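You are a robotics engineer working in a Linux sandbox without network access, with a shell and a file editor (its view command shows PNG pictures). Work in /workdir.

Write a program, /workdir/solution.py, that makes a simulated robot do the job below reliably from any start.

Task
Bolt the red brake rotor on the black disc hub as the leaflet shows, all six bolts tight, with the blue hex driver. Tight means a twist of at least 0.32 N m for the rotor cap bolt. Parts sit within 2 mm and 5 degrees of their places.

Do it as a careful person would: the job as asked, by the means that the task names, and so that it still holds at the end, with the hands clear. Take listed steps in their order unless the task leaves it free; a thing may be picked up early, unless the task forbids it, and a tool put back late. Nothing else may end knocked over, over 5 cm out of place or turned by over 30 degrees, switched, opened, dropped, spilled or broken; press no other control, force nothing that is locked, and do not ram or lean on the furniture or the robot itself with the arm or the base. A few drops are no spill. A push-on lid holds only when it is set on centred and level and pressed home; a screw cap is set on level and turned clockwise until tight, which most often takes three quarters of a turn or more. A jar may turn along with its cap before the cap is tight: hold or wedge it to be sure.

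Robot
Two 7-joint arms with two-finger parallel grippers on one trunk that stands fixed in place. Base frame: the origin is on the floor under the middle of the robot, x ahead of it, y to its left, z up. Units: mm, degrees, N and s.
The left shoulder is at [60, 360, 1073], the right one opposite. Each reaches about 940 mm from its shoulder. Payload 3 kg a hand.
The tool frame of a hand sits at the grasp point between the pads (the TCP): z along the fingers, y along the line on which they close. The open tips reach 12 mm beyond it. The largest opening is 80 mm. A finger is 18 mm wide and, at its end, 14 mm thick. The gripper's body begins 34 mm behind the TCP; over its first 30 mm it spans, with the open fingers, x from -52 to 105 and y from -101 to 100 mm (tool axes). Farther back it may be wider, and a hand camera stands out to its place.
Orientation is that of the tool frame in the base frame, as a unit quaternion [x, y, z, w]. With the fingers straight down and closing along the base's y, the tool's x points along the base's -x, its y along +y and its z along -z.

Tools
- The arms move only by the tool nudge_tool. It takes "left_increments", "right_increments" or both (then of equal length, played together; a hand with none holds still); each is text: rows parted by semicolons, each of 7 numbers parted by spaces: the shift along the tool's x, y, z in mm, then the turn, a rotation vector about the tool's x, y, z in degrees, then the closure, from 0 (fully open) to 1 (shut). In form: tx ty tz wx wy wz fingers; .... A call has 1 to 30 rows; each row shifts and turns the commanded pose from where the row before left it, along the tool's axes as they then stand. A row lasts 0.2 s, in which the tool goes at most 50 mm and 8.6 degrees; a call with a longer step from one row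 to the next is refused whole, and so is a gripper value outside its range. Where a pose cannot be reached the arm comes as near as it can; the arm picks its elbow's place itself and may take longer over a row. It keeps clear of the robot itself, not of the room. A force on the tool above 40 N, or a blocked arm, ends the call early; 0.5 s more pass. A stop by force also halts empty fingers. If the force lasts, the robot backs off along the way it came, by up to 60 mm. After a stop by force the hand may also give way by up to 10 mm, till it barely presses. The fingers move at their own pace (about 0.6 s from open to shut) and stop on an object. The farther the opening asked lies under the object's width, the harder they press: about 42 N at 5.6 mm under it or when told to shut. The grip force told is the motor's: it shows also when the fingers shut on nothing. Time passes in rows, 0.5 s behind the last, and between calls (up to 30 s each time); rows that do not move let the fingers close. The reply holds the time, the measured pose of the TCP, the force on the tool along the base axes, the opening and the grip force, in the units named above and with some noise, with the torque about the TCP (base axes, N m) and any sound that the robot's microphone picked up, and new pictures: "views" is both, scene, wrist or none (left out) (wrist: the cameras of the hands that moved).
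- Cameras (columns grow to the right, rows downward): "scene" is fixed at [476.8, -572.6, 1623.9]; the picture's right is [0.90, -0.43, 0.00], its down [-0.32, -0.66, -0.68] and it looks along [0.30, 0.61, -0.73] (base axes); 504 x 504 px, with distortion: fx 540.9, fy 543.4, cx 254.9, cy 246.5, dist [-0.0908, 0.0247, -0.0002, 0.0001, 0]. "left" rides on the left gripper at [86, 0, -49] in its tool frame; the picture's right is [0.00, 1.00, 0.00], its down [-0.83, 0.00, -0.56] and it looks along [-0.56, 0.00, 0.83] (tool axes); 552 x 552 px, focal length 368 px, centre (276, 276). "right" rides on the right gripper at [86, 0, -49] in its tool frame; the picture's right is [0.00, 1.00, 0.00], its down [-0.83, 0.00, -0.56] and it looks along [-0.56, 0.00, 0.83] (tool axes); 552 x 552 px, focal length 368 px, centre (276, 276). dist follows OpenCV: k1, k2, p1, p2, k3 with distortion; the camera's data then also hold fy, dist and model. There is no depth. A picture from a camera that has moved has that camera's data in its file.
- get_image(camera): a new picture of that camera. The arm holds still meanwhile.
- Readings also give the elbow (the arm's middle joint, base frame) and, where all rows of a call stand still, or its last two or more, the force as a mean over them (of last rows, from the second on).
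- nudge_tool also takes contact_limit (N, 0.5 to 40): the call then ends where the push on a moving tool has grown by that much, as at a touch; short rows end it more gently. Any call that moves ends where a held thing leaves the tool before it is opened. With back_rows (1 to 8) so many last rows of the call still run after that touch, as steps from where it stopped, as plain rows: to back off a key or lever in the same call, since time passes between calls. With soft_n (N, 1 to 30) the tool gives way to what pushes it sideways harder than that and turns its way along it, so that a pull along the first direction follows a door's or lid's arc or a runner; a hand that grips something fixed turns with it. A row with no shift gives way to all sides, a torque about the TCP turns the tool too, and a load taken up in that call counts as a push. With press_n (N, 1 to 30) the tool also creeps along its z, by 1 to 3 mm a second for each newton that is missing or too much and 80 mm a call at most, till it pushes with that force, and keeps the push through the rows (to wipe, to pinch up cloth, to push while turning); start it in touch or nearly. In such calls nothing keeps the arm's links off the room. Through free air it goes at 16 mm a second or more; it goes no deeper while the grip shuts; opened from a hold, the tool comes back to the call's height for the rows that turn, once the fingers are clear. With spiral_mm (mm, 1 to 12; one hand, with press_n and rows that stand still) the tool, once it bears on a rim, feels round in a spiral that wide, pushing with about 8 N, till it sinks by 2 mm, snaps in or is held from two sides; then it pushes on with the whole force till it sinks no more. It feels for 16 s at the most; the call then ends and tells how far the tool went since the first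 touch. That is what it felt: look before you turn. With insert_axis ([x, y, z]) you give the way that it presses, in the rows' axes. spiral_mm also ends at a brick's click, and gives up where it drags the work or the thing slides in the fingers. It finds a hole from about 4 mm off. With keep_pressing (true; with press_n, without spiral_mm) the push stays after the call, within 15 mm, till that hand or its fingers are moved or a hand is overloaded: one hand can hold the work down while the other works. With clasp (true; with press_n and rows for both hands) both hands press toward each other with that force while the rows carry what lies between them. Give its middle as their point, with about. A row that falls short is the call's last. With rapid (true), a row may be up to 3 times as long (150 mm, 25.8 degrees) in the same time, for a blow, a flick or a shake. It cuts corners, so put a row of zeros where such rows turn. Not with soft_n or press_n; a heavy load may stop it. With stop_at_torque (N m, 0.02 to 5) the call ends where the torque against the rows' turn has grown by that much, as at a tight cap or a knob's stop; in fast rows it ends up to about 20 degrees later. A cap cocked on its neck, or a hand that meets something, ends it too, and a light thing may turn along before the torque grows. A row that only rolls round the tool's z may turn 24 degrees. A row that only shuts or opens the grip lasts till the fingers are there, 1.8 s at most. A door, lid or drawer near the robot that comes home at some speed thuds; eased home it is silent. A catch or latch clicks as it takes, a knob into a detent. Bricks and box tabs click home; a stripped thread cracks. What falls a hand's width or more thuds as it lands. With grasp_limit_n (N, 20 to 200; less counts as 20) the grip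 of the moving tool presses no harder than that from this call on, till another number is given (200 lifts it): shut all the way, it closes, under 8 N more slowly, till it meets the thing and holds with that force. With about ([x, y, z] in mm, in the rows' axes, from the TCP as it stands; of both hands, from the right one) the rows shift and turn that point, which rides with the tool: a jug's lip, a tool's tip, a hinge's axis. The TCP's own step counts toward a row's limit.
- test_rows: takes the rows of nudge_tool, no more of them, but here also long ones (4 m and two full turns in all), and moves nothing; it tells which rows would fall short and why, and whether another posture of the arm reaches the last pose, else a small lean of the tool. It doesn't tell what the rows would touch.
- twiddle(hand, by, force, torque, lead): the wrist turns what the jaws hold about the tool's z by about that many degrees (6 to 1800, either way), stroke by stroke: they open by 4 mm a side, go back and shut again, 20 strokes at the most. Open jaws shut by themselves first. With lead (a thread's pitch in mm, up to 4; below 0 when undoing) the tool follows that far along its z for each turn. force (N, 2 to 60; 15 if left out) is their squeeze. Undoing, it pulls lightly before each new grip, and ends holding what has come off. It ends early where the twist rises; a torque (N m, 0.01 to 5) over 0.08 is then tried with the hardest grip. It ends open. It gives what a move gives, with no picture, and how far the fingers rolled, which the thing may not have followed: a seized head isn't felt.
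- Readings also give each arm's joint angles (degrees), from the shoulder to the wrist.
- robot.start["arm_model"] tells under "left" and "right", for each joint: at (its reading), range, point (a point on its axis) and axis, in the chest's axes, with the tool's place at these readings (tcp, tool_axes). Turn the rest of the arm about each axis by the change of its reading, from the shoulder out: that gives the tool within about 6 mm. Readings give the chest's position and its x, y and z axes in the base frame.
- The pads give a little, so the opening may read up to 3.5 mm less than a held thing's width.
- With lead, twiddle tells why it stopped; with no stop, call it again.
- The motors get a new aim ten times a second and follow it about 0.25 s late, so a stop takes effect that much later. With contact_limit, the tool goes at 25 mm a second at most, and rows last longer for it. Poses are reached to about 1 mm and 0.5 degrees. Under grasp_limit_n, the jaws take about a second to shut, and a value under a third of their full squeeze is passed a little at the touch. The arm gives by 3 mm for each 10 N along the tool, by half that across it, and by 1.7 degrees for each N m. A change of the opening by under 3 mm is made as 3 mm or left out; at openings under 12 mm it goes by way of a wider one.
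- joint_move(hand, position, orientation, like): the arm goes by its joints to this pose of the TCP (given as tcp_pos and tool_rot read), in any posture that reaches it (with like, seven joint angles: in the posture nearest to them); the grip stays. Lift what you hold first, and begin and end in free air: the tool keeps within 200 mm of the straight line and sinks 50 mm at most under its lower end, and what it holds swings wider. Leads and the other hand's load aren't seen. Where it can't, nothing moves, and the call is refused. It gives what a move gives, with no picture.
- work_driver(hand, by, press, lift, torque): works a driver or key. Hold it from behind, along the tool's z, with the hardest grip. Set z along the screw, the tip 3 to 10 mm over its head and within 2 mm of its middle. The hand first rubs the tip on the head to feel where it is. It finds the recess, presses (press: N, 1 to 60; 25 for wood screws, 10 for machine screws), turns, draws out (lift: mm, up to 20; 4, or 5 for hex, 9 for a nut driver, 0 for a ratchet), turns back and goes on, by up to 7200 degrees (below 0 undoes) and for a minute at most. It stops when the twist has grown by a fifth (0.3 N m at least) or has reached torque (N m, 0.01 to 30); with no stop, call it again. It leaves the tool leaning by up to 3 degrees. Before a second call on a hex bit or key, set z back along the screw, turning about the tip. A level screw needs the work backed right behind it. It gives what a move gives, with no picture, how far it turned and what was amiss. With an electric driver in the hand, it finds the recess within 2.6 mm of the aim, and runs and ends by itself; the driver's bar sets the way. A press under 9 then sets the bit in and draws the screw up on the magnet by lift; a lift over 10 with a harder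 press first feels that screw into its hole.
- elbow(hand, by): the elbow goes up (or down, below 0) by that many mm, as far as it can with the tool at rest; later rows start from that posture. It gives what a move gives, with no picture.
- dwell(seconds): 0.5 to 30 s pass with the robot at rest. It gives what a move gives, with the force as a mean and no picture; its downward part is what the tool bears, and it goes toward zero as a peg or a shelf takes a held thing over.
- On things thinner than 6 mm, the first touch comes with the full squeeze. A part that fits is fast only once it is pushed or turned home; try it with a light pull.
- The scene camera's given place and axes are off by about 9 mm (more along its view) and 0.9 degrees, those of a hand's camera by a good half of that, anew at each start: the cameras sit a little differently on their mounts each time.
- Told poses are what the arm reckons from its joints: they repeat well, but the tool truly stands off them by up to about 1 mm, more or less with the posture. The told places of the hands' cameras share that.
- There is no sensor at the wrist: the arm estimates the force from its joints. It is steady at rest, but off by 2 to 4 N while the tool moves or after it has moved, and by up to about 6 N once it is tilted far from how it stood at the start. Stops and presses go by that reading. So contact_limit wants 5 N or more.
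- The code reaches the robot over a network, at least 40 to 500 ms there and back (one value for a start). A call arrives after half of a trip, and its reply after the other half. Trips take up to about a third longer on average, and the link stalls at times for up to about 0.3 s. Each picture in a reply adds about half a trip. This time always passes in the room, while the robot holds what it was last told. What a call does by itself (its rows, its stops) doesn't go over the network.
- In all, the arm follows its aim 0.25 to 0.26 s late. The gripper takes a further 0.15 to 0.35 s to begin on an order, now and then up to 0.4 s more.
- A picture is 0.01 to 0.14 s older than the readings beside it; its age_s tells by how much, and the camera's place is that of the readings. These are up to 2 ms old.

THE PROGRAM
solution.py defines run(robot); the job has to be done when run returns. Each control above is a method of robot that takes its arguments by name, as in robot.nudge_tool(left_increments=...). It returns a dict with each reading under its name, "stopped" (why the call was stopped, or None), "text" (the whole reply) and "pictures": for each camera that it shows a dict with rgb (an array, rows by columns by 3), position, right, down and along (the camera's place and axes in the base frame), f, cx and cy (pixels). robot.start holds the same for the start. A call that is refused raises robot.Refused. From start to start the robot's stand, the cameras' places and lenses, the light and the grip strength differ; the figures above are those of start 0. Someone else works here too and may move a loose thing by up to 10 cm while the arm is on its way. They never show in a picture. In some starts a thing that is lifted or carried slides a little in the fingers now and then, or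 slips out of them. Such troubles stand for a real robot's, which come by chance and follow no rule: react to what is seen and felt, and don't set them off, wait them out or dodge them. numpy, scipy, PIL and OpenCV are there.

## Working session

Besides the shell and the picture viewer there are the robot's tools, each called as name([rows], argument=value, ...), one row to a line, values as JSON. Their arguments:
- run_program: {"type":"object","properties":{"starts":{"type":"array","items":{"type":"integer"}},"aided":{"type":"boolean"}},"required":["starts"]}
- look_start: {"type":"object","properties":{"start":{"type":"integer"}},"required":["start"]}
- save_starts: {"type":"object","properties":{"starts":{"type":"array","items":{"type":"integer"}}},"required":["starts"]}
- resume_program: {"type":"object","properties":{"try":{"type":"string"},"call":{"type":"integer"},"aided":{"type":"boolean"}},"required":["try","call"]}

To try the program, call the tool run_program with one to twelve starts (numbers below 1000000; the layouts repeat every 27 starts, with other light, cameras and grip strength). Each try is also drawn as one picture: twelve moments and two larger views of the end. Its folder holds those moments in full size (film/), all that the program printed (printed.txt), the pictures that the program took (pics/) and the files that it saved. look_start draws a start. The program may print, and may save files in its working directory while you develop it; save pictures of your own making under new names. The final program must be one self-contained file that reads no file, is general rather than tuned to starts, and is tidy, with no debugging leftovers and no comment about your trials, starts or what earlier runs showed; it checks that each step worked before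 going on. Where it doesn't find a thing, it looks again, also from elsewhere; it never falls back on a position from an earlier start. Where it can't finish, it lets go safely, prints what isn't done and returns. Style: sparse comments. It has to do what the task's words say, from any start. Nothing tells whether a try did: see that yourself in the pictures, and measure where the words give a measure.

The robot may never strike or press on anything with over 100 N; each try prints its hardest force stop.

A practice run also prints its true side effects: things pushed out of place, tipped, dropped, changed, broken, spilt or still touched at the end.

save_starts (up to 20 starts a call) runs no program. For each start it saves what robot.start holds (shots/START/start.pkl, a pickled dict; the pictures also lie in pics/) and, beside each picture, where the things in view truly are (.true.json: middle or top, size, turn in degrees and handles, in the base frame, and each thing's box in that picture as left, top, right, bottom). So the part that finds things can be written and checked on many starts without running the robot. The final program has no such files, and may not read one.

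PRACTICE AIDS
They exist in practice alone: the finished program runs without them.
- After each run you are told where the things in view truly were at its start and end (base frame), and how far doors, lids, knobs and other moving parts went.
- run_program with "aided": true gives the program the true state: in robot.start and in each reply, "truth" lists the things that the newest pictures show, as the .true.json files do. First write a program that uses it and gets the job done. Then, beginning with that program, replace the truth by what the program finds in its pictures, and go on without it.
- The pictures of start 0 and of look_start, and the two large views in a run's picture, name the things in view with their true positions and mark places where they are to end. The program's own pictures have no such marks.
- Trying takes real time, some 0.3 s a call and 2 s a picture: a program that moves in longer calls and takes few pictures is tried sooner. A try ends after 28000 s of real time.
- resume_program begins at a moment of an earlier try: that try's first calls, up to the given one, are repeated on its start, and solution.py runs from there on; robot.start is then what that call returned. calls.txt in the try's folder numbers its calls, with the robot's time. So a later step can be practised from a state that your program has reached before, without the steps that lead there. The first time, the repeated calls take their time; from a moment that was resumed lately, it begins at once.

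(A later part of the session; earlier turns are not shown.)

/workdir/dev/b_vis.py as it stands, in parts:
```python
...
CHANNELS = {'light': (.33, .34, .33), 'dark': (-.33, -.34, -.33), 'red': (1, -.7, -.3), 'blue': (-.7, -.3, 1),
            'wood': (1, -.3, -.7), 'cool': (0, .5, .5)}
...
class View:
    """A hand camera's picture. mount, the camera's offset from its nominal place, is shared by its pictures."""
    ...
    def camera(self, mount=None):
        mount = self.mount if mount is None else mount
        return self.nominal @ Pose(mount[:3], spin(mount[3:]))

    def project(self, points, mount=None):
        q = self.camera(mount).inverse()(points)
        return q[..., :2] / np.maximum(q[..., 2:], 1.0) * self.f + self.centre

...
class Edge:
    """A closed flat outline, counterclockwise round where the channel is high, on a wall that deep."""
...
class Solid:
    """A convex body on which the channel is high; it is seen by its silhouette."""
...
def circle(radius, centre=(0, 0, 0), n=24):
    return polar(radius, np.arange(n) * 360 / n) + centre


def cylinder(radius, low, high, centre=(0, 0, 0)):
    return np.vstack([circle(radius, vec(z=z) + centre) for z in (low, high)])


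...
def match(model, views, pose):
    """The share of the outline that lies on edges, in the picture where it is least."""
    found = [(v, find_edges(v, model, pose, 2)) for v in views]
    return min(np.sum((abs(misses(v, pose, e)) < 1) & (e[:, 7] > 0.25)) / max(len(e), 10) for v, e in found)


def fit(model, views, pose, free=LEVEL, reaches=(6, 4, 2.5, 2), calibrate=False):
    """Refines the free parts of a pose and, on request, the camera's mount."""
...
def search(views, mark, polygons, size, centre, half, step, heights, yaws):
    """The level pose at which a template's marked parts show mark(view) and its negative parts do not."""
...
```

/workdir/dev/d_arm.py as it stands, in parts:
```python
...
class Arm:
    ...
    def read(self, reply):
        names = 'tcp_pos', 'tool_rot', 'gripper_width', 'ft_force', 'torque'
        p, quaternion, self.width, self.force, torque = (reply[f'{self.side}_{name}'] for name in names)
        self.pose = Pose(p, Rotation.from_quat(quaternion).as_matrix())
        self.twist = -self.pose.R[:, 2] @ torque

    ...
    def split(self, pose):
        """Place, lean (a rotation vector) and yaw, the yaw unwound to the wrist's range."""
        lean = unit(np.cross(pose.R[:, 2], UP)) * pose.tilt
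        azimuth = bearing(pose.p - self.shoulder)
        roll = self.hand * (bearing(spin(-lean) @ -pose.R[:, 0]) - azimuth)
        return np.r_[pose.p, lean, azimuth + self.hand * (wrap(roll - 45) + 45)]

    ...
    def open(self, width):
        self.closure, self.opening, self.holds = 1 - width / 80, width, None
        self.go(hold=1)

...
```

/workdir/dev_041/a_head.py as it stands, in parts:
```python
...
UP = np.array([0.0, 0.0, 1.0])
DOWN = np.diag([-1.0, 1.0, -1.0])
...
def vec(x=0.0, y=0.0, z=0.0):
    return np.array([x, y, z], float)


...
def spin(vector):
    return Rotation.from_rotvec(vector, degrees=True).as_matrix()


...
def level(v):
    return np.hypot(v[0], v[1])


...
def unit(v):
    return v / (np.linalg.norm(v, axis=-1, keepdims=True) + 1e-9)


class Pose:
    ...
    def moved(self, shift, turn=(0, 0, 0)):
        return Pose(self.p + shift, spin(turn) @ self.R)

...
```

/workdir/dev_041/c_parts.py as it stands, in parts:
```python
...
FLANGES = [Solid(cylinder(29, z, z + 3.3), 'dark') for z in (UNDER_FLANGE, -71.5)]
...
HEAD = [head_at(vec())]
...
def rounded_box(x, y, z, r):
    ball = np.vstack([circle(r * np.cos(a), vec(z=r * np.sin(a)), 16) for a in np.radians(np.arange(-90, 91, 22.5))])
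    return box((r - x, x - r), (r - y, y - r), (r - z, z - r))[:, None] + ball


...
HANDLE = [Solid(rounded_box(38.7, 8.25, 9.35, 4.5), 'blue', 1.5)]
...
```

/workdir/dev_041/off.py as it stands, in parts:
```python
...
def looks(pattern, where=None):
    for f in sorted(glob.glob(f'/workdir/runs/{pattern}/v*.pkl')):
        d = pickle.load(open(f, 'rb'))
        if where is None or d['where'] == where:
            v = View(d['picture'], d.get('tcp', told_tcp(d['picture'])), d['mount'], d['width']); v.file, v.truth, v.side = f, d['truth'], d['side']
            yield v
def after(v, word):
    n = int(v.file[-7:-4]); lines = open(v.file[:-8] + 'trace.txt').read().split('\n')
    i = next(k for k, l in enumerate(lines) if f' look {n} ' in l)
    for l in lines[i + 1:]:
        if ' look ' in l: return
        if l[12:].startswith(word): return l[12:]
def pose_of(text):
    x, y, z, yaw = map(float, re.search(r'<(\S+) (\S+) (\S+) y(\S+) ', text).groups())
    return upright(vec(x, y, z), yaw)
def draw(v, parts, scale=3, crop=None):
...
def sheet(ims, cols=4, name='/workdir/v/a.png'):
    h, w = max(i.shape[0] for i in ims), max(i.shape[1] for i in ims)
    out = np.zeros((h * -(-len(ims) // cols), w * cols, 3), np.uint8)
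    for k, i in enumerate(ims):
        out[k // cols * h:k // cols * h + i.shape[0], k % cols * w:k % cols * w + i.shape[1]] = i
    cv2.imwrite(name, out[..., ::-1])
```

```bash
cd /workdir && for s in 163 171 164; do grep -n -B14 -m1 TROUBLE runs/046_start$s/trace.txt | grep -v TRUE | cut -c1-200; echo; done; grep -B8 -m1 TROUBLE runs/046_start160/trace.txt | cut -c1-220;  grep -h "seen hub" runs/046*/trace.txt
```

```text
490- 322  643.6     r go 3 <705.60 5.40 956.20 y143.78 t0.41> e [ 0.18 -0.61  0.09] f [2.50 -0.40 2.90] tw 0.01 w 6.60 g 39.20  
491- 323  644.9     r go 3 <705.20 5.70 956.40 y143.38 t0.23> e [-0.22 -0.31  0.29] f [3.00 0.50 3.40] tw 0.01 w 6.60 g 39.10  
492- 324  647.6     r go 15 <705.60 6.00 950.80 y143.38 t0.23> e [0. 0. 0.] f [2.80 1.30 1.20] tw 0.05 w 6.60 g 39.40 stopped in row 11 (right hand): the force on the tool changed by as much as was as
493- 325  649.7     r go 7 <705.60 6.00 950.80 y143.38 t0.26> e [0. 0. 0.] f [2.20 0.50 3.40] tw 0.01 w 6.60 g 38.60 stopped in row 7 (right hand): the force on the tool changed by as much as was aske
494- 325  649.7 depth 2.32 [ 0.18 -0.01 -2.31] <0.07 -0.10 8.50 y143.45 t0.00>
495- 326  651.0     r go 1 <705.60 6.00 950.80 y143.28 t0.36> e [0. 0. 0.] f [1.50 0.10 3.00] tw 0.06 w 13.80 g 0.10  
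496- 327  652.8     r go 6 <705.40 6.30 972.90 y143.28 t0.36> e [-0.2  0.3  0.1] f [1.60 -0.50 1.10] tw -0.23 w 13.80 g 0.10  
497- 327  652.8 ===== start_bolt
498- 328  654.0     r go 3 <705.10 6.50 972.00 y143.28 t0.23> e [-0.32  0.49 -0.11] f [1.50 -0.60 1.40] tw -0.17 w 13.80 g 0.00  
499- 329  654.0     look 46 e [-0.32  0.49 -0.11] [-0.26 -0.02 -0.17]
502- 329  654.0 seen rotor <687.78 19.30 931.80 y-34.11 t0.00> 0.59 moved [0.12 0.19 0.19] tried 0
503- 329  654.0 seen bolt <705.47 6.38 941.80 y0.00 t0.00> 0.35 moved [0.15 0.35 0.  ] tried 0
504: 329  654.0 ##### TROUBLE the bolt is not where it should be

469- 307  620.9 seen bolt <753.04 -40.70 949.30 y0.09 t0.16> 0.88 moved [-0.4   0.23  0.  ] tried 0
470- 308  622.4     r go 3 <754.80 -41.80 956.30 y146.65 t0.11> e [0.19 0.01 0.2 ] f [-1.90 2.30 -0.80] tw 0.00 w 6.70 g 45.00  
471- 309  625.2     r go 15 <754.80 -41.80 950.60 y146.65 t0.11> e [0. 0. 0.] f [-0.40 1.30 -1.00] tw 0.11 w 6.50 g 45.00 stopped in row 11 (right hand): the force on the tool changed by as much as wa
472- 310  627.1     r go 6 <754.80 -41.80 950.60 y146.65 t0.11> e [0. 0. 0.] f [-0.20 1.40 -0.70] tw 0.09 w 6.50 g 44.60 stopped in row 6 (right hand): the force on the tool changed by as much as was 
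473- 310  627.1 depth 2.45 [ 0.19  0.01 -2.5 ] <-0.17 -0.01 8.70 y146.57 t0.00>
474- 311  628.3     r go 1 <754.80 -41.70 950.60 y146.76 t0.36> e [0.  0.1 0. ] f [-0.40 1.00 -0.60] tw -0.00 w 13.70 g 0.20  
475- 312  630.1     r go 6 <754.50 -42.00 972.40 y146.76 t0.36> e [-0.3 -0.3 -0.2] f [-0.40 1.20 -2.10] tw 0.04 w 13.70 g 0.00  
476- 312  630.1 ===== start_bolt
477- 313  631.4     r go 3 <754.30 -41.90 971.60 y146.76 t0.36> e [-0.31 -0.09 -0.5 ] f [-0.40 0.90 -1.90] tw 0.04 w 13.70 g 0.00  
478- 314  631.4     look 46 e [-0.31 -0.09 -0.5 ] [-0.32 -0.03  0.07]
481- 314  631.4 seen rotor <736.71 -29.84 931.50 y-30.42 t0.00> 0.59 moved [ 0.33 -0.03  0.1 ] tried 0
482- 314  631.4 seen bolt <754.40 -40.84 941.50 y0.00 t0.00> 0.30 moved [-0.68  1.12  0.  ] tried 0
483: 314  631.4 ##### TROUBLE the bolt is not where it should be

518- 340  686.1     r go 3 <716.70 26.30 955.40 y145.81 t0.26> e [ 0.68 -0.48 -0.48] f [-0.30 -0.50 0.80] tw 0.09 w 7.00 g 38.10  
519- 341  687.3     r go 3 <716.70 26.30 955.40 y145.81 t0.26> e [ 0.68 -0.48 -0.48] f [-0.40 -0.50 0.80] tw 0.09 w 7.00 g 38.00  
520- 342  688.5     r go 3 <715.80 26.90 956.50 y145.81 t0.36> e [-0.22  0.12  0.62] f [-1.60 1.00 1.40] tw 0.03 w 7.00 g 38.40  
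521- 343  691.2     r go 15 <715.70 27.40 950.70 y145.81 t0.26> e [0. 0. 0.] f [-1.30 1.60 1.50] tw 0.08 w 6.80 g 37.90 stopped in row 11 (right hand): the force on the tool changed by as much as was 
522- 344  693.1     r go 7 <715.80 27.40 950.70 y145.81 t0.23> e [0. 0. 0.] f [0.10 0.80 1.40] tw 0.08 w 6.80 g 38.00 stopped in row 7 (right hand): the force on the tool changed by as much as was ask
523- 344  693.1 depth 1.96 [-0.22  0.62 -2.18] <1.19 -0.04 8.41 y145.90 t0.00>
524- 345  694.6     r go 1 <716.10 26.90 950.60 y145.81 t0.11> e [ 0.3 -0.5 -0.1] f [0.70 0.50 -0.90] tw 0.06 w 13.80 g 0.00  
525- 346  696.4     r go 6 <716.40 26.90 972.60 y145.81 t0.00> e [0.3 0.  0. ] f [-1.30 -0.10 0.10] tw -0.05 w 13.80 g 0.10  
526- 346  696.4 ===== start_bolt
527- 347  697.6     r go 3 <716.20 26.90 971.30 y145.81 t0.11> e [ 0.18  0.12 -0.58] f [0.40 0.80 0.70] tw -0.06 w 13.80 g 0.00  
528- 348  697.6     look 48 e [ 0.18  0.12 -0.58] [ 0.07  0.11 -0.12]
530- 348  697.6 seen rotor <696.67 39.78 931.56 y-31.07 t0.00> 0.72 moved [-0.12  0.05  0.09] tried 0
531- 348  697.6 seen bolt <714.98 27.68 941.56 y0.00 t0.00> 0.40 moved [0.08 0.22 0.  ] tried 0
532: 348  697.6 ##### TROUBLE the bolt is not where it should be

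 541 1197.2 seen driver <697.41 -1.24 1050.79 y-145.88 t1.89> 0.74 moved [0.04 0.03 0.02] tried 0
 541 1197.2 driver <-1.32 0.37 0.11 y179.98 t2.12> [ -5.49  -0.27 113.73]
 542 1199.3     r go 4 <699.40 0.80 1057.60 y34.91 t0.23> e [-0.06  0.11 -0.25] f [0.70 -1.60 -1.30] tw -0.05 w 17.00 g 29.40  
 543 1204.7     r roll 18 <695.10 1.90 1044.20 y95.68 t0.23> e [0. 0. 0.] f [0.90 -3.90 -0.20] tw 0.41 w 17.00 g 29.20 stopped in row 18 (right hand): the torque grew by the amount asked; the commanded pose is now the m 
 543 1204.7 stroke 10.00 1.27 True
 544 1205.8     r roll 2 <695.10 1.80 1044.20 y99.24 t0.32> e [ 0.38 -0.07 -0.  ] f [0.30 -2.10 -0.40] tw 0.09 w 17.00 g 28.90  
 545 1207.6     r go 5 <695.40 2.30 1051.80 y98.67 t0.26> e [ 0.3  0.5 -0.4] f [0.90 -2.30 -0.80] tw -0.05 w 17.00 g 28.80  
 545 1207.6     r roll 15 <695.40 2.30 1051.80 y98.67 t0.26> e [-5.    3.08 -0.37] f [0.90 -2.30 -0.80] tw -0.05 w 17.00 g 28.80  
 545 1207.6 ##### TROUBLE row 3 steps farther than a row can; nothing moved
  36   61.5 seen hub <835.69 -29.44 929.46 y-30.07 t0.00> 0.60 moved [0.33 0.21 0.  ] tried 0
  36   57.8 seen hub <785.59 19.74 929.66 y-29.89 t0.00> 0.53 moved [0.35 0.16 0.  ] tried 0
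  36   71.5 seen hub <785.65 71.37 930.20 y-29.95 t0.00> 0.52 moved [0.54 0.87 0.  ] tried 0
  36   56.7 seen hub <735.66 20.88 929.83 y-30.03 t0.00> 0.60 moved [0.76 0.45 0.  ] tried 0
  36   54.7 seen hub <835.12 -30.22 929.68 y-30.08 t0.00> 0.56 moved [0.09 0.2  0.  ] tried 0
  36   56.4 seen hub <784.13 19.20 929.64 y-30.19 t0.00> 0.23 moved [-0.29 -0.17  0.  ] tried 0
  74  109.3 seen hub <784.70 19.53 929.20 y-30.14 t0.00> 0.50 moved [ 0.01 -0.13  0.  ] tried 0
  36   66.5 seen hub <784.49 69.44 930.09 y-30.10 t0.00> 0.28 moved [-0.58 -0.06  0.  ] tried 0
  74  129.8 seen hub <785.90 69.80 929.59 y-30.03 t0.00> 0.51 moved [ 0.7  -0.24  0.  ] tried 0
  36   73.2 seen hub <737.24 20.14 930.55 y-30.04 t0.00> 0.44 moved [1.23 0.14 0.  ] tried 0
```

```bash
cd /workdir && cat > dev/t50.py <<'E'
exec(open('/workdir/dev/off.py').read())
ims=[]
for s in (163,171,164,165):
    for k, v in enumerate(looks(f'046_start{s}', 'check_bolt')):
        if k not in (1,3,4,5): continue
        t = after(v, 'seen bolt'); p = pose_of(t); print(s, k, t)
        ims.append(draw(v, [(HEAD, p)], 5, (p.p, 36)))
sheet(ims, 4)
E
python3 dev/t50.py
```

```text
163 1 seen bolt <707.01 28.47 941.59 y0.00 t0.00> 0.95 moved [-0.04  0.79  0.  ] tried 0
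163 3 seen bolt <689.63 40.89 941.62 y0.00 t0.00> 0.90 moved [-0.97 -0.03  0.  ] tried 0
163 4 seen bolt <705.47 6.38 941.80 y0.00 t0.00> 0.35 moved [0.15 0.35 0.  ] tried 0
163 5 seen bolt <705.05 6.04 941.99 y0.00 t0.00> 0.35 moved [-0.03  0.21  0.  ] tried 0
171 1 seen bolt <754.68 -19.98 941.39 y0.00 t0.00> 0.90 moved [-0.12  0.18  0.  ] tried 0
171 3 seen bolt <737.47 -7.57 941.36 y0.00 t0.00> 0.95 moved [-0.2   0.03  0.  ] tried 0
171 4 seen bolt <754.40 -40.84 941.50 y0.00 t0.00> 0.30 moved [-0.68  1.12  0.  ] tried 0
171 5 seen bolt <754.31 -41.38 941.57 y0.00 t0.00> 0.35 moved [-0.73  0.36  0.  ] tried 0
164 1 seen bolt <717.22 49.26 941.54 y0.00 t0.00> 0.95 moved [ 0.08 -0.19  0.  ] tried 0
164 3 seen bolt <698.21 61.83 941.26 y0.00 t0.00> 0.90 moved [-0.39  0.05  0.  ] tried 0
164 4 seen bolt <714.98 27.68 941.56 y0.00 t0.00> 0.40 moved [0.08 0.22 0.  ] tried 0
164 5 seen bolt <714.92 28.07 941.64 y0.00 t0.00> 0.55 moved [0.12 0.37 0.  ] tried 0
165 1 seen bolt <754.43 -18.75 941.24 y0.00 t0.00> 0.95 moved [-0.28 -0.27  0.  ] tried 0
165 3 seen bolt <736.48 -6.40 941.20 y0.00 t0.00> 0.90 moved [-0.25 -0.3   0.  ] tried 0
165 4 seen bolt <753.49 -40.58 941.26 y0.00 t0.00> 0.45 moved [-0.86 -0.11  0.  ] tried 0
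165 5 seen bolt <715.24 -38.28 941.24 y0.00 t0.00> 0.95 moved [-0.49  0.1   0.  ] tried 0
```

View /workdir/v/a.png

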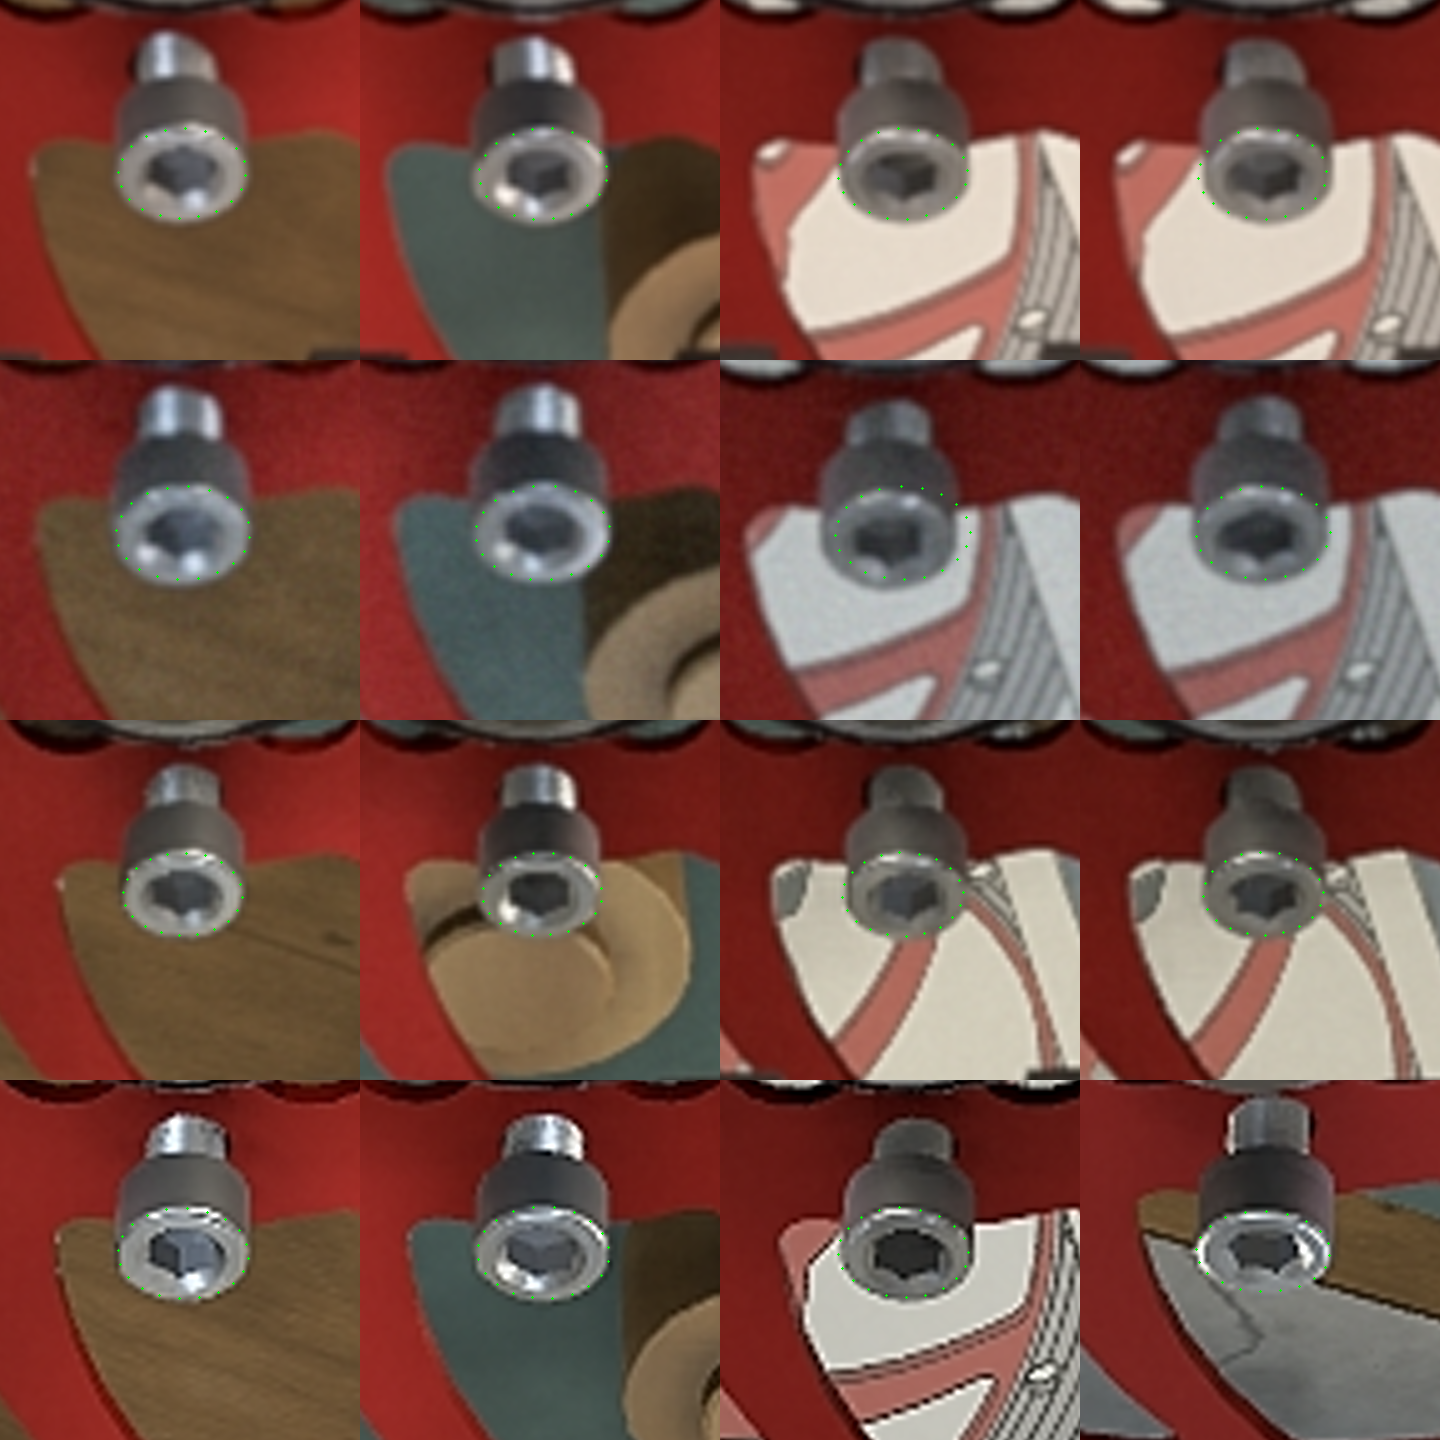

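```bash
cd /workdir && cat > dev/t51.py <<'E'
exec(open('/workdir/dev/off.py').read())
CHANNELS['grey'] = (-1, .7, .3)
models = {'head': HEAD, 'socket': [Edge(circle(2.2, vec(z=-.3)), 'dark', step=.8)],
 'both': HEAD + [Edge(circle(2.2, vec(z=-.3)), 'dark', step=.6)],
 'grey': [Solid(cylinder(3.95, -5, -2), 'grey', 1.2)],
 'gs': [Solid(cylinder(3.95, -5, -2), 'grey', 1.2), Edge(circle(2.2, vec(z=-.3)), 'dark', step=.8)],
 'all': HEAD+[Solid(cylinder(3.95, -5, -2), 'grey', 1.2), Edge(circle(2.2, vec(z=-.3)), 'dark', step=.8)]}
pos, neg = {k: [] for k in models}, {k: [] for k in models}
for v in looks('04[156]_start*', 'check_bolt'):
    t = after(v, 'seen bolt')
    if not t: continue
    p = pose_of(t); mv = np.array(re.search(r'moved \[(.*?)\]', t).group(1).split(), float); p = Pose(p.p - mv)
    there = any('bolt' in x['name'] and level(np.array(x['centre']) - p.p) < 4 and x['centre'][2] > 930 for x in v.truth)
    for k, m in models.items():
        q = fit(m, [v], p, (0, 1), (4, 2))
        (pos if there else neg)[k].append((match(m, [v], q), level(q.p - p.p)))
for k in models:
    a, b = np.array(pos[k]), np.array(neg[k])
    print(k, len(a), np.sort(a[:, 0])[:8], np.sort(a[:, 1])[-4:], 'neg', b[:, 0])
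E
python3 dev/t51.py
```

```text
head 95 [0.25 0.35 0.35 0.35 0.35 0.35 0.35 0.4 ] [1.21 1.22 1.25 1.32] neg [0.2  0.2  0.25 0.25 0.3 ]
socket 95 [0.59 0.65 0.65 0.71 0.71 0.71 0.76 0.76] [1.43 1.43 1.46 1.47] neg [0. 0. 0. 0. 0.]
both 95 [0.45 0.5  0.5  0.52 0.52 0.52 0.55 0.55] [1.26 1.28 1.3  1.41] neg [0.12 0.1  0.12 0.12 0.17]
grey 95 [0.23 0.27 0.27 0.31 0.31 0.31 0.31 0.31] [1.49 1.61 1.74 1.76] neg [0. 0. 0. 0. 0.]
gs 95 [0.44 0.44 0.44 0.49 0.49 0.51 0.51 0.51] [1.39 1.4  1.42 1.46] neg [0. 0. 0. 0. 0.]
all 95 [0.35 0.43 0.43 0.43 0.43 0.43 0.43 0.44] [1.24 1.27 1.29 1.3 ] neg [0.11 0.11 0.1  0.08 0.1 ]
```

```bash
cd /workdir && cat > dev/t52.py <<'E'
exec(open('/workdir/dev/off.py').read())
ims=[]
for v in looks('046_start*', 'carry_hub'):
    t = after(v, 'seen hub'); p = pose_of(t)
    ims.append(draw(v, [(FLANGES, p)], 1, (p.p-UP*45, 170)))
sheet(ims, 5)
E
python3 dev/t52.py; grep -n -B22 -m1 TROUBLE runs/046_start160/trace.txt | grep -v TRUE | head -16 | cut -c1-180
```

```text
879- 537 1186.4 seen rotor <714.31 7.41 932.13 y-30.41 t0.00> 0.77 moved [-0.38  0.88 -0.05] tried 0
880- 537 1186.4 seen driver <698.42 -1.96 1053.22 y-145.77 t2.16> 0.75 moved [0.09 0.05 0.19] tried 0
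881- 537 1186.4 seen driver <698.37 -2.00 1053.20 y-145.77 t2.27> 0.75 moved [-0.05 -0.04 -0.02] tried 0
882- 537 1186.4 seen driver <698.38 -1.99 1053.21 y-145.77 t2.24> 0.75 moved [0.01 0.01 0.  ] tried 0
883- 537 1186.4 driver <-1.23 0.36 0.10 y179.98 t1.88> [ -4.91  -0.26 113.74]
884- 538 1188.5     r go 4 <698.90 0.30 1057.40 y34.66 t0.23> e [ 0.07  0.18 -0.97] f [1.50 -1.50 -1.80] tw 0.02 w 17.00 g 28.50  
885- 539 1193.5     r roll 18 <694.70 1.60 1044.40 y94.30 t0.26> e [  0.18  -0.88 -13.97] f [0.40 -2.10 5.60] tw -0.11 w 17.00 g 29.30  
886- 539 1193.5 stroke 10.00 0.96 False
887- 540 1197.2     r roll 15 <698.30 -0.20 1050.90 y33.94 t0.34> e [ -0.53  -0.32 -17.97] f [0.10 -0.70 -2.20] tw 0.02 w 17.00 g 28.90  
888- 541 1197.2     look 71 e [ -0.53  -0.32 -17.97] [ 0.12 -0.18 -0.3 ]
890- 541 1197.2 seen rotor <714.43 7.70 931.61 y-30.28 t0.00> 0.76 moved [ 0.12  0.28 -0.51] tried 0
891- 541 1197.2 seen driver <697.54 -1.16 1050.85 y-145.88 t1.67> 0.74 moved [0.05 0.03 0.05] tried 0
892- 541 1197.2 seen driver <697.37 -1.27 1050.76 y-145.88 t1.97> 0.74 moved [-0.17 -0.12 -0.09] tried 0
893- 541 1197.2 seen driver <697.41 -1.24 1050.79 y-145.88 t1.89> 0.74 moved [0.04 0.03 0.02] tried 0
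894- 541 1197.2 driver <-1.32 0.37 0.11 y179.98 t2.12> [ -5.49  -0.27 113.73]
895- 542 1199.3     r go 4 <699.40 0.80 1057.60 y34.91 t0.23> e [-0.06  0.11 -0.25] f [0.70 -1.60 -1.30] tw -0.05 w 17.00 g 29.40  
```

View /workdir/v/a.png

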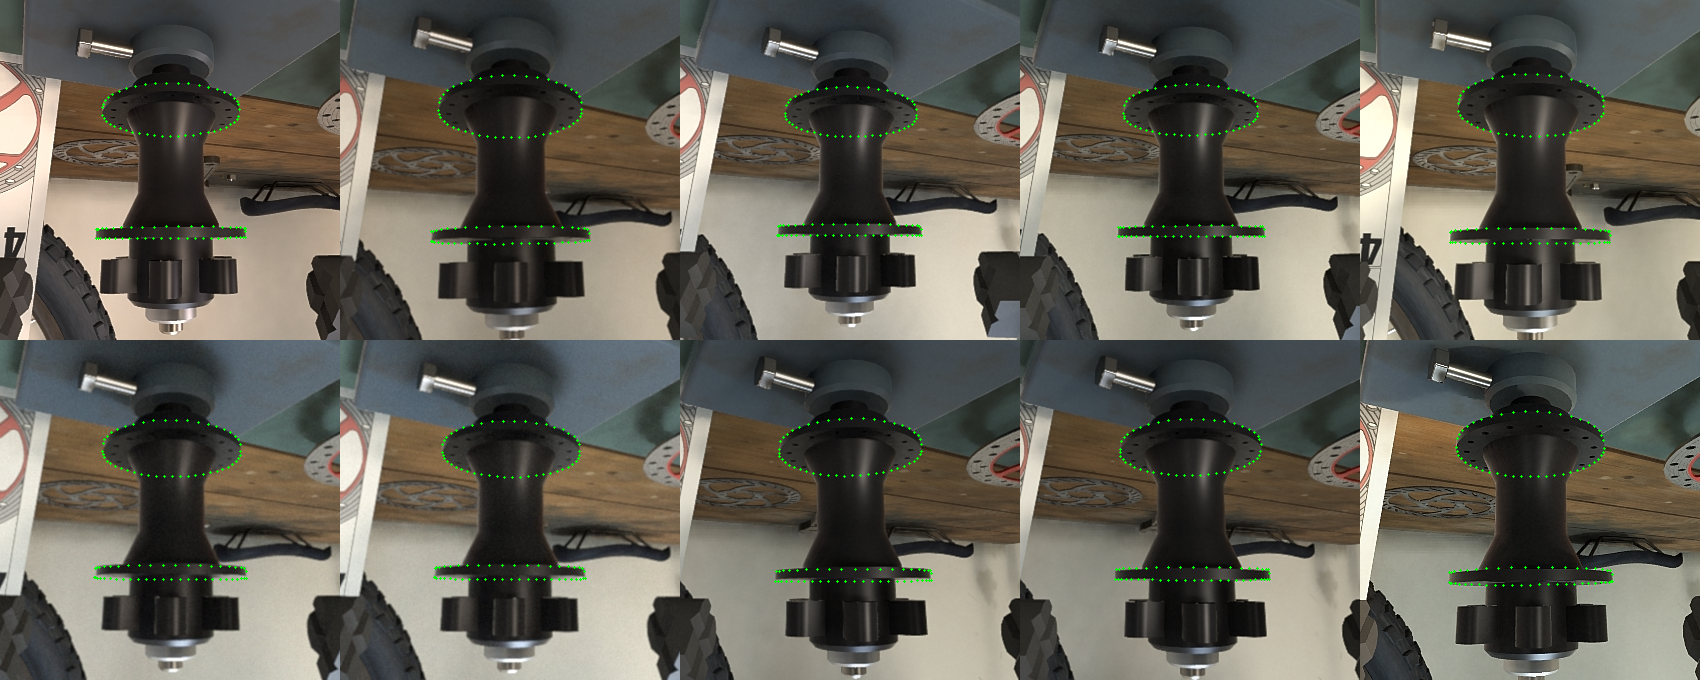

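```bash
cd /workdir && grep -n "driver <.*\] *$\|stroke\|=====\|TRUE blue" runs/046_start160/trace.txt | grep -v seen | sed -n '/take_driver/,$p' | tail -62 | cut -c1-140 | grep -v "take_bolt\|start_bolt\|check_bolt" | head -50
```

```text
683: 438  942.1 stroke 10.00 8.42 False
687: 441  952.8 stroke 8.42 7.93 False
693: 446  965.4 stroke 7.93 7.02 False
699: 451  978.3 stroke 7.02 6.32 False
705: 456  993.1 stroke 6.32 5.93 False
709: 459 1004.6 stroke 5.93 5.32 False
714: 463 1019.0 stroke 5.32 4.83 False
718: 466 1030.5 stroke 4.83 3.92 False
722: 469 1037.1 stroke 3.92 3.62 True
732: 478 1050.8 ===== tighten
740: 481 1054.8         TRUE blue hex driver [695.00 -4.00 1008.00] 34.00 0 [946.00 1070.00]
746: 481 1054.8 driver <-0.91 0.35 1.00 y180.00 t0.42> [ -0.19  -0.08 114.7 ]
751: 485 1064.4 stroke 10.00 5.88 False
755: 487 1068.1         TRUE blue hex driver [695.00 -3.00 1007.00] 34.00 0 [945.00 1070.00]
760: 487 1068.1 driver <-1.21 0.35 1.28 y180.00 t0.26> [ -1.01  -0.12 114.98]
763: 489 1074.9 stroke 10.00 4.89 False
767: 491 1078.7         TRUE blue hex driver [697.00 -2.00 1007.00] 34.00 0 [945.00 1069.00]
772: 491 1078.7 driver <-1.16 0.34 1.05 y180.00 t0.35> [ -1.52  -0.25 114.75]
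777: 495 1088.8 stroke 10.00 3.87 False
781: 497 1092.6         TRUE blue hex driver [697.00 -2.00 1006.00] 34.00 0 [944.00 1068.00]
786: 497 1092.6 driver <-1.27 0.35 0.92 y180.00 t0.64> [ -1.79  -0.81 114.61]
791: 501 1102.1 stroke 10.00 3.61 False
795: 503 1106.1         TRUE blue hex driver [697.00 -2.00 1005.00] 34.00 1 [943.00 1068.00]
800: 503 1106.1 driver <-1.22 0.34 0.87 y179.99 t0.65> [ -2.29  -0.36 114.56]
805: 507 1115.8 stroke 10.00 3.62 False
809: 509 1119.7         TRUE blue hex driver [697.00 -2.00 1006.00] 34.00 1 [943.00 1068.00]
814: 509 1119.7 driver <-1.19 0.35 0.67 y179.99 t0.68> [ -2.29  -0.44 114.36]
819: 513 1131.2 stroke 10.00 5.71 False
823: 515 1134.9         TRUE blue hex driver [697.00 -3.00 1008.00] 34.00 1 [946.00 1071.00]
828: 515 1134.9 driver <-1.18 0.35 0.59 y179.99 t0.86> [ -2.37  -0.87 114.28]
833: 519 1144.4 stroke 10.00 3.45 False
837: 521 1148.3         TRUE blue hex driver [697.00 -2.00 1004.00] 34.00 1 [941.00 1067.00]
842: 521 1148.3 driver <-1.26 0.36 0.55 y179.99 t1.13> [ -3.29  -0.6  114.23]
847: 525 1158.1 stroke 10.00 2.54 False
857: 527 1161.8 driver <-1.29 0.36 0.38 y179.99 t1.42> [ -4.04  -0.22 114.05]
860: 529 1168.8 stroke 10.00 2.17 False
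864: 531 1172.8         TRUE blue hex driver [697.00 -1.00 1003.00] 34.00 2 [940.00 1067.00]
869: 531 1172.8 driver <-1.28 0.35 0.27 y179.98 t1.79> [ -4.77  -0.32 113.92]
874: 535 1182.4 stroke 10.00 1.42 False
878: 537 1186.4         TRUE blue hex driver [698.00 -2.00 1005.00] 34.00 2 [941.00 1068.00]
883: 537 1186.4 driver <-1.23 0.36 0.10 y179.98 t1.88> [ -4.91  -0.26 113.74]
886: 539 1193.5 stroke 10.00 0.96 False
894: 541 1197.2 driver <-1.32 0.37 0.11 y179.98 t2.12> [ -5.49  -0.27 113.73]
897: 543 1204.7 stroke 10.00 1.27 True
902: 545 1207.6 ===== trouble
924: 549 1215.0         TRUE blue hex driver [847.00 -222.00 939.00] -90.00 3 [876.00 1002.00]
928: 549 1215.0 driver <1.99 0.07 -4.26 y179.98 t2.79> [ -3.54  -0.27 109.3 ]
940: 558 1232.3 ===== return_driver
947: 564 1243.1         TRUE blue hex driver [848.00 -219.00 871.00] -90.00 2 [808.00 934.00]
976: 586 1284.8 ===== survey
```

```bash
cd /workdir && cat > dev/t53.py <<'E'
exec(open('/workdir/dev/off.py').read())
ims=[]
vs = list(looks('046_start160'))
for k in (69,70,71):
    v = vs[k]; t = after(v, 'driver <'); print(t)
    tip = np.array(re.search(r'\[(.*?)\]', t).group(1).split(), float)
    im = cv2.resize(v.rgb.astype(np.uint8), None, fx=1, fy=1)
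    uv = v.project(v.tool(tip)); cv2.circle(im, tuple(uv.astype(int)), 2, (0,255,0), -1)
    u, w = uv.astype(int)
    ims += [im, cv2.resize(im[w-46:w+92, u-69:u+69], (552,552), interpolation=cv2.INTER_CUBIC)]
sheet(ims[::2]+ims[1::2], 3)
E
python3 dev/t53.py
```

```text
driver <-1.28 0.35 0.27 y179.98 t1.79> [ -4.77  -0.32 113.92]
driver <-1.23 0.36 0.10 y179.98 t1.88> [ -4.91  -0.26 113.74]
driver <-1.32 0.37 0.11 y179.98 t2.12> [ -5.49  -0.27 113.73]
```

View /workdir/v/a.png

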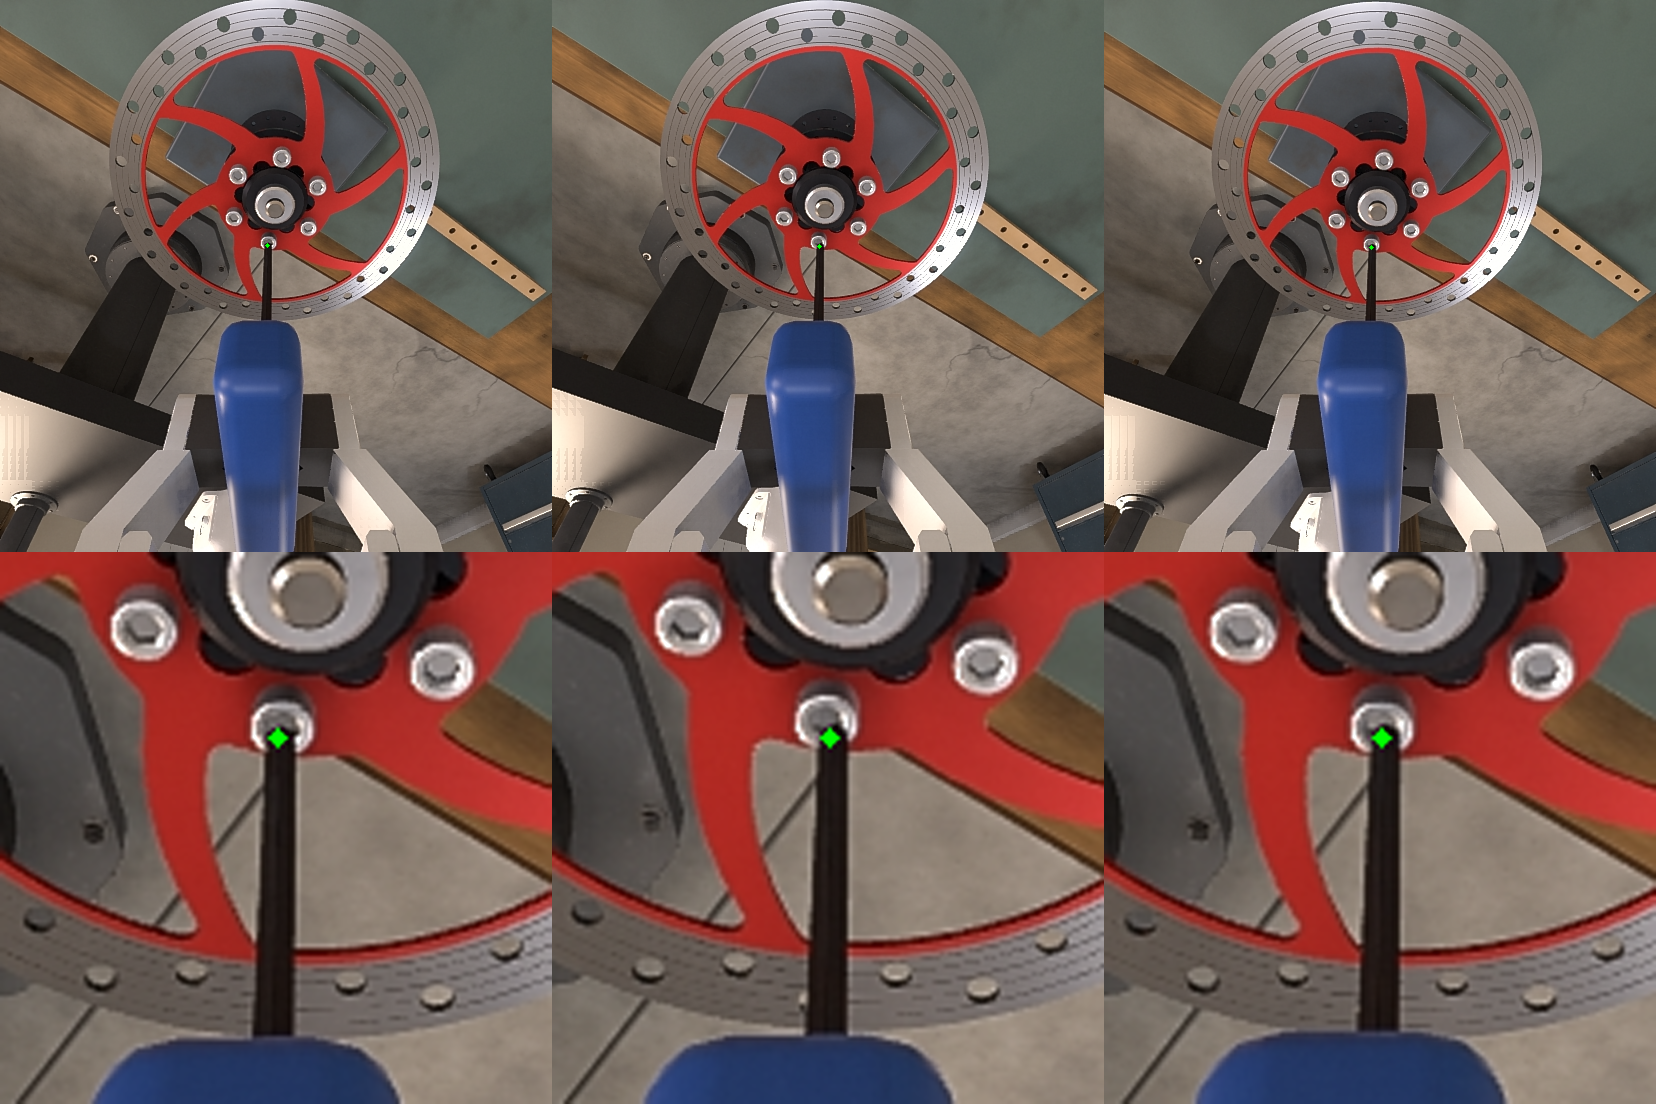

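```bash
cd /workdir && grep -n "driver <.*\] *$\|stroke\|=====" runs/046_start160/trace.txt | grep -v seen | sed -n '/take_driver/,$p' | grep -v "take_bolt\|start_bolt\|check_bolt" | sed -n '28,42p' | cut -c1-140; cat > dev/t54.py <<'E'
exec(open('/workdir/dev/off.py').read())
_ch = View.channel
def channel(self, name):
    if name == 'azure' and name not in self.cache:
        self.cache[name] = 100 * np.clip(_ch(self, 'blueness'), 0.1, 0.7)
    return _ch(self, name)
View.channel = channel
H2 = [Solid(rounded_box(38.7, 8.25, 9.35, 4.5), 'azure', 1.5)]
res = {}
for v in looks('04[156]_start*'):
    t = after(v, 'driver <')
    tr = [x for x in v.truth if 'blue hex' in x['name']]
    if not t or not tr or 'seen driver' not in (after(v, 'seen driver') or '') or tr[0]['tilt'] > 3: continue
    m = re.search(r'<(\S+) (\S+) (\S+) y.*\[(.*?)\]', t)
    p = np.array(m.groups()[:3], float); tip = np.array(m.group(4).split(), float)
    R = spin(np.degrees(np.cross(UP, unit(tip - p)))) @ DOWN
    h = v.tool @ Pose(p, R)
    z = tr[0]['centre'][2] + 52.65
    row = [h.p[2] - z]
    ray = unit(h.p - v.camera().p)
    for M in (HANDLE, H2):
        for d in (0, -6, 6):
            q = fit(M, [v], h.moved(ray * d), (0, 1, 2))
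            row += [q.p[2] - z]
        row += [match(M, [v], q)]
    res.setdefault(v.file.split('/')[-2], []).append(row)
for k, r in res.items():
    r = np.array(r); print(k, len(r), 'mean', r.mean(0), 'worst', r[np.argmax(abs(r), 0), np.arange(r.shape[1])][[0,1,2,3,5,6,7]])
E
python3 dev/t54.py
```

```text
429: 285  617.5 stroke 6.20 5.70 False
435: 290  631.8 stroke 5.70 5.10 False
441: 295  646.0 stroke 5.10 4.70 True
450: 303  658.3 ===== tighten
460: 305  662.7 driver <1.75 0.09 -2.55 y-180.00 t0.31> [  2.31   0.34 111.15]
472: 314  680.2 ===== return_driver
606: 389  812.3 driver <0.26 0.05 -1.55 y180.00 t0.61> [  0.07  -1.15 112.15]
607: 389  812.3 ===== take_driver
616: 392  819.6 driver <0.20 -0.04 -1.34 y-180.00 t0.41> [  0.07  -0.85 112.36]
620: 395  827.8 stroke 10.00 8.91 False
625: 399  839.1 stroke 8.91 8.31 False
631: 404  851.8 stroke 8.31 7.71 False
637: 409  864.5 stroke 7.71 6.81 False
643: 414  877.6 stroke 6.81 6.01 False
647: 417  889.4 stroke 6.01 5.41 False
041_start129 10 mean [-0.36 -0.36 -0.29 -0.36  0.9  -1.26 -1.25 -1.26  0.92] worst [-0.8  -0.8  -0.77 -0.8  -1.68 -1.71 -1.68]
041_start143 10 mean [-1.97 -1.97 -1.97 -1.97  0.95 -2.9  -2.9  -2.9   0.73] worst [-2.28 -2.28 -2.28 -2.28 -4.12 -4.12 -4.12]
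045_start150 10 mean [-0.74 -0.74 -0.71 -0.75  0.91 -1.93 -1.89 -1.93  0.92] worst [-1.48 -1.47 -1.47 -1.47 -3.28 -3.28 -3.28]
046_start160 24 mean [-2.53 -2.53 -2.23 -3.36  0.77 -3.85 -3.69 -5.19  0.69] worst [-5.23 -5.25 -5.25 -5.24 -7.06 -7.12 -7.05]
046_start161 11 mean [-1.27 -1.27 -0.93 -1.27  0.9  -1.98 -2.08 -2.04  0.71] worst [-1.65 -1.65 -1.65 -1.66 -2.54 -2.91 -2.73]
046_start162 10 mean [-0.19 -0.17 -0.17 -0.17  0.94 -1.04 -1.09 -1.04  0.79] worst [-0.66 -0.66 -0.65 -0.66 -1.61 -1.89 -1.61]
046_start163 5 mean [-0.47 -0.48 -0.45 -0.47  0.86 -1.98 -1.99 -1.98  0.72] worst [-0.95 -0.95 -0.83 -0.95 -2.11 -2.11 -2.11]
046_start164 10 mean [-0.89 -0.89 -0.89 -0.89  0.93 -1.63 -1.79 -1.63  0.73] worst [-1.34 -1.28 -1.28 -1.28 -2.13 -3.43 -2.13]
046_start165 11 mean [-1.16 -1.14 -1.36 -3.08  0.82 -2.12 -2.12 -4.3   0.79] worst [-1.77 -1.76  5.64 -4.69 -2.9  -2.9  -6.08]
046_start166 10 mean [-0.91 -0.91 -0.91 -0.91  0.97 -2.31 -2.31 -4.41  0.72] worst [-1.47 -1.46 -1.48 -1.47 -3.33 -3.33 -5.54]
046_start167 13 mean [-1.75 -1.74 -1.61 -1.74  0.82 -2.34 -2.42 -2.33  0.74] worst [-2.59 -2.59 -2.84 -2.59 -3.06 -4.07 -3.06]
046_start168 11 mean [-0.79 -0.79 -0.71 -0.79  0.92 -2.02 -2.02 -2.02  0.96] worst [-1.39 -1.39 -1.36 -1.38 -2.93 -2.93 -2.93]
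046_start170 10 mean [ 0.09  0.09  0.72  0.08  0.9  -0.53 -0.84 -2.46  0.67] worst [ 0.6   0.6   3.33  0.6  -0.87 -3.8  -3.85]
046_start171 5 mean [-0.29 -0.29 -1.02 -2.64  0.69 -1.1  -1.09 -3.49  0.7 ] worst [-0.8  -0.8  -1.28 -4.33 -2.1  -2.11 -4.84]
```

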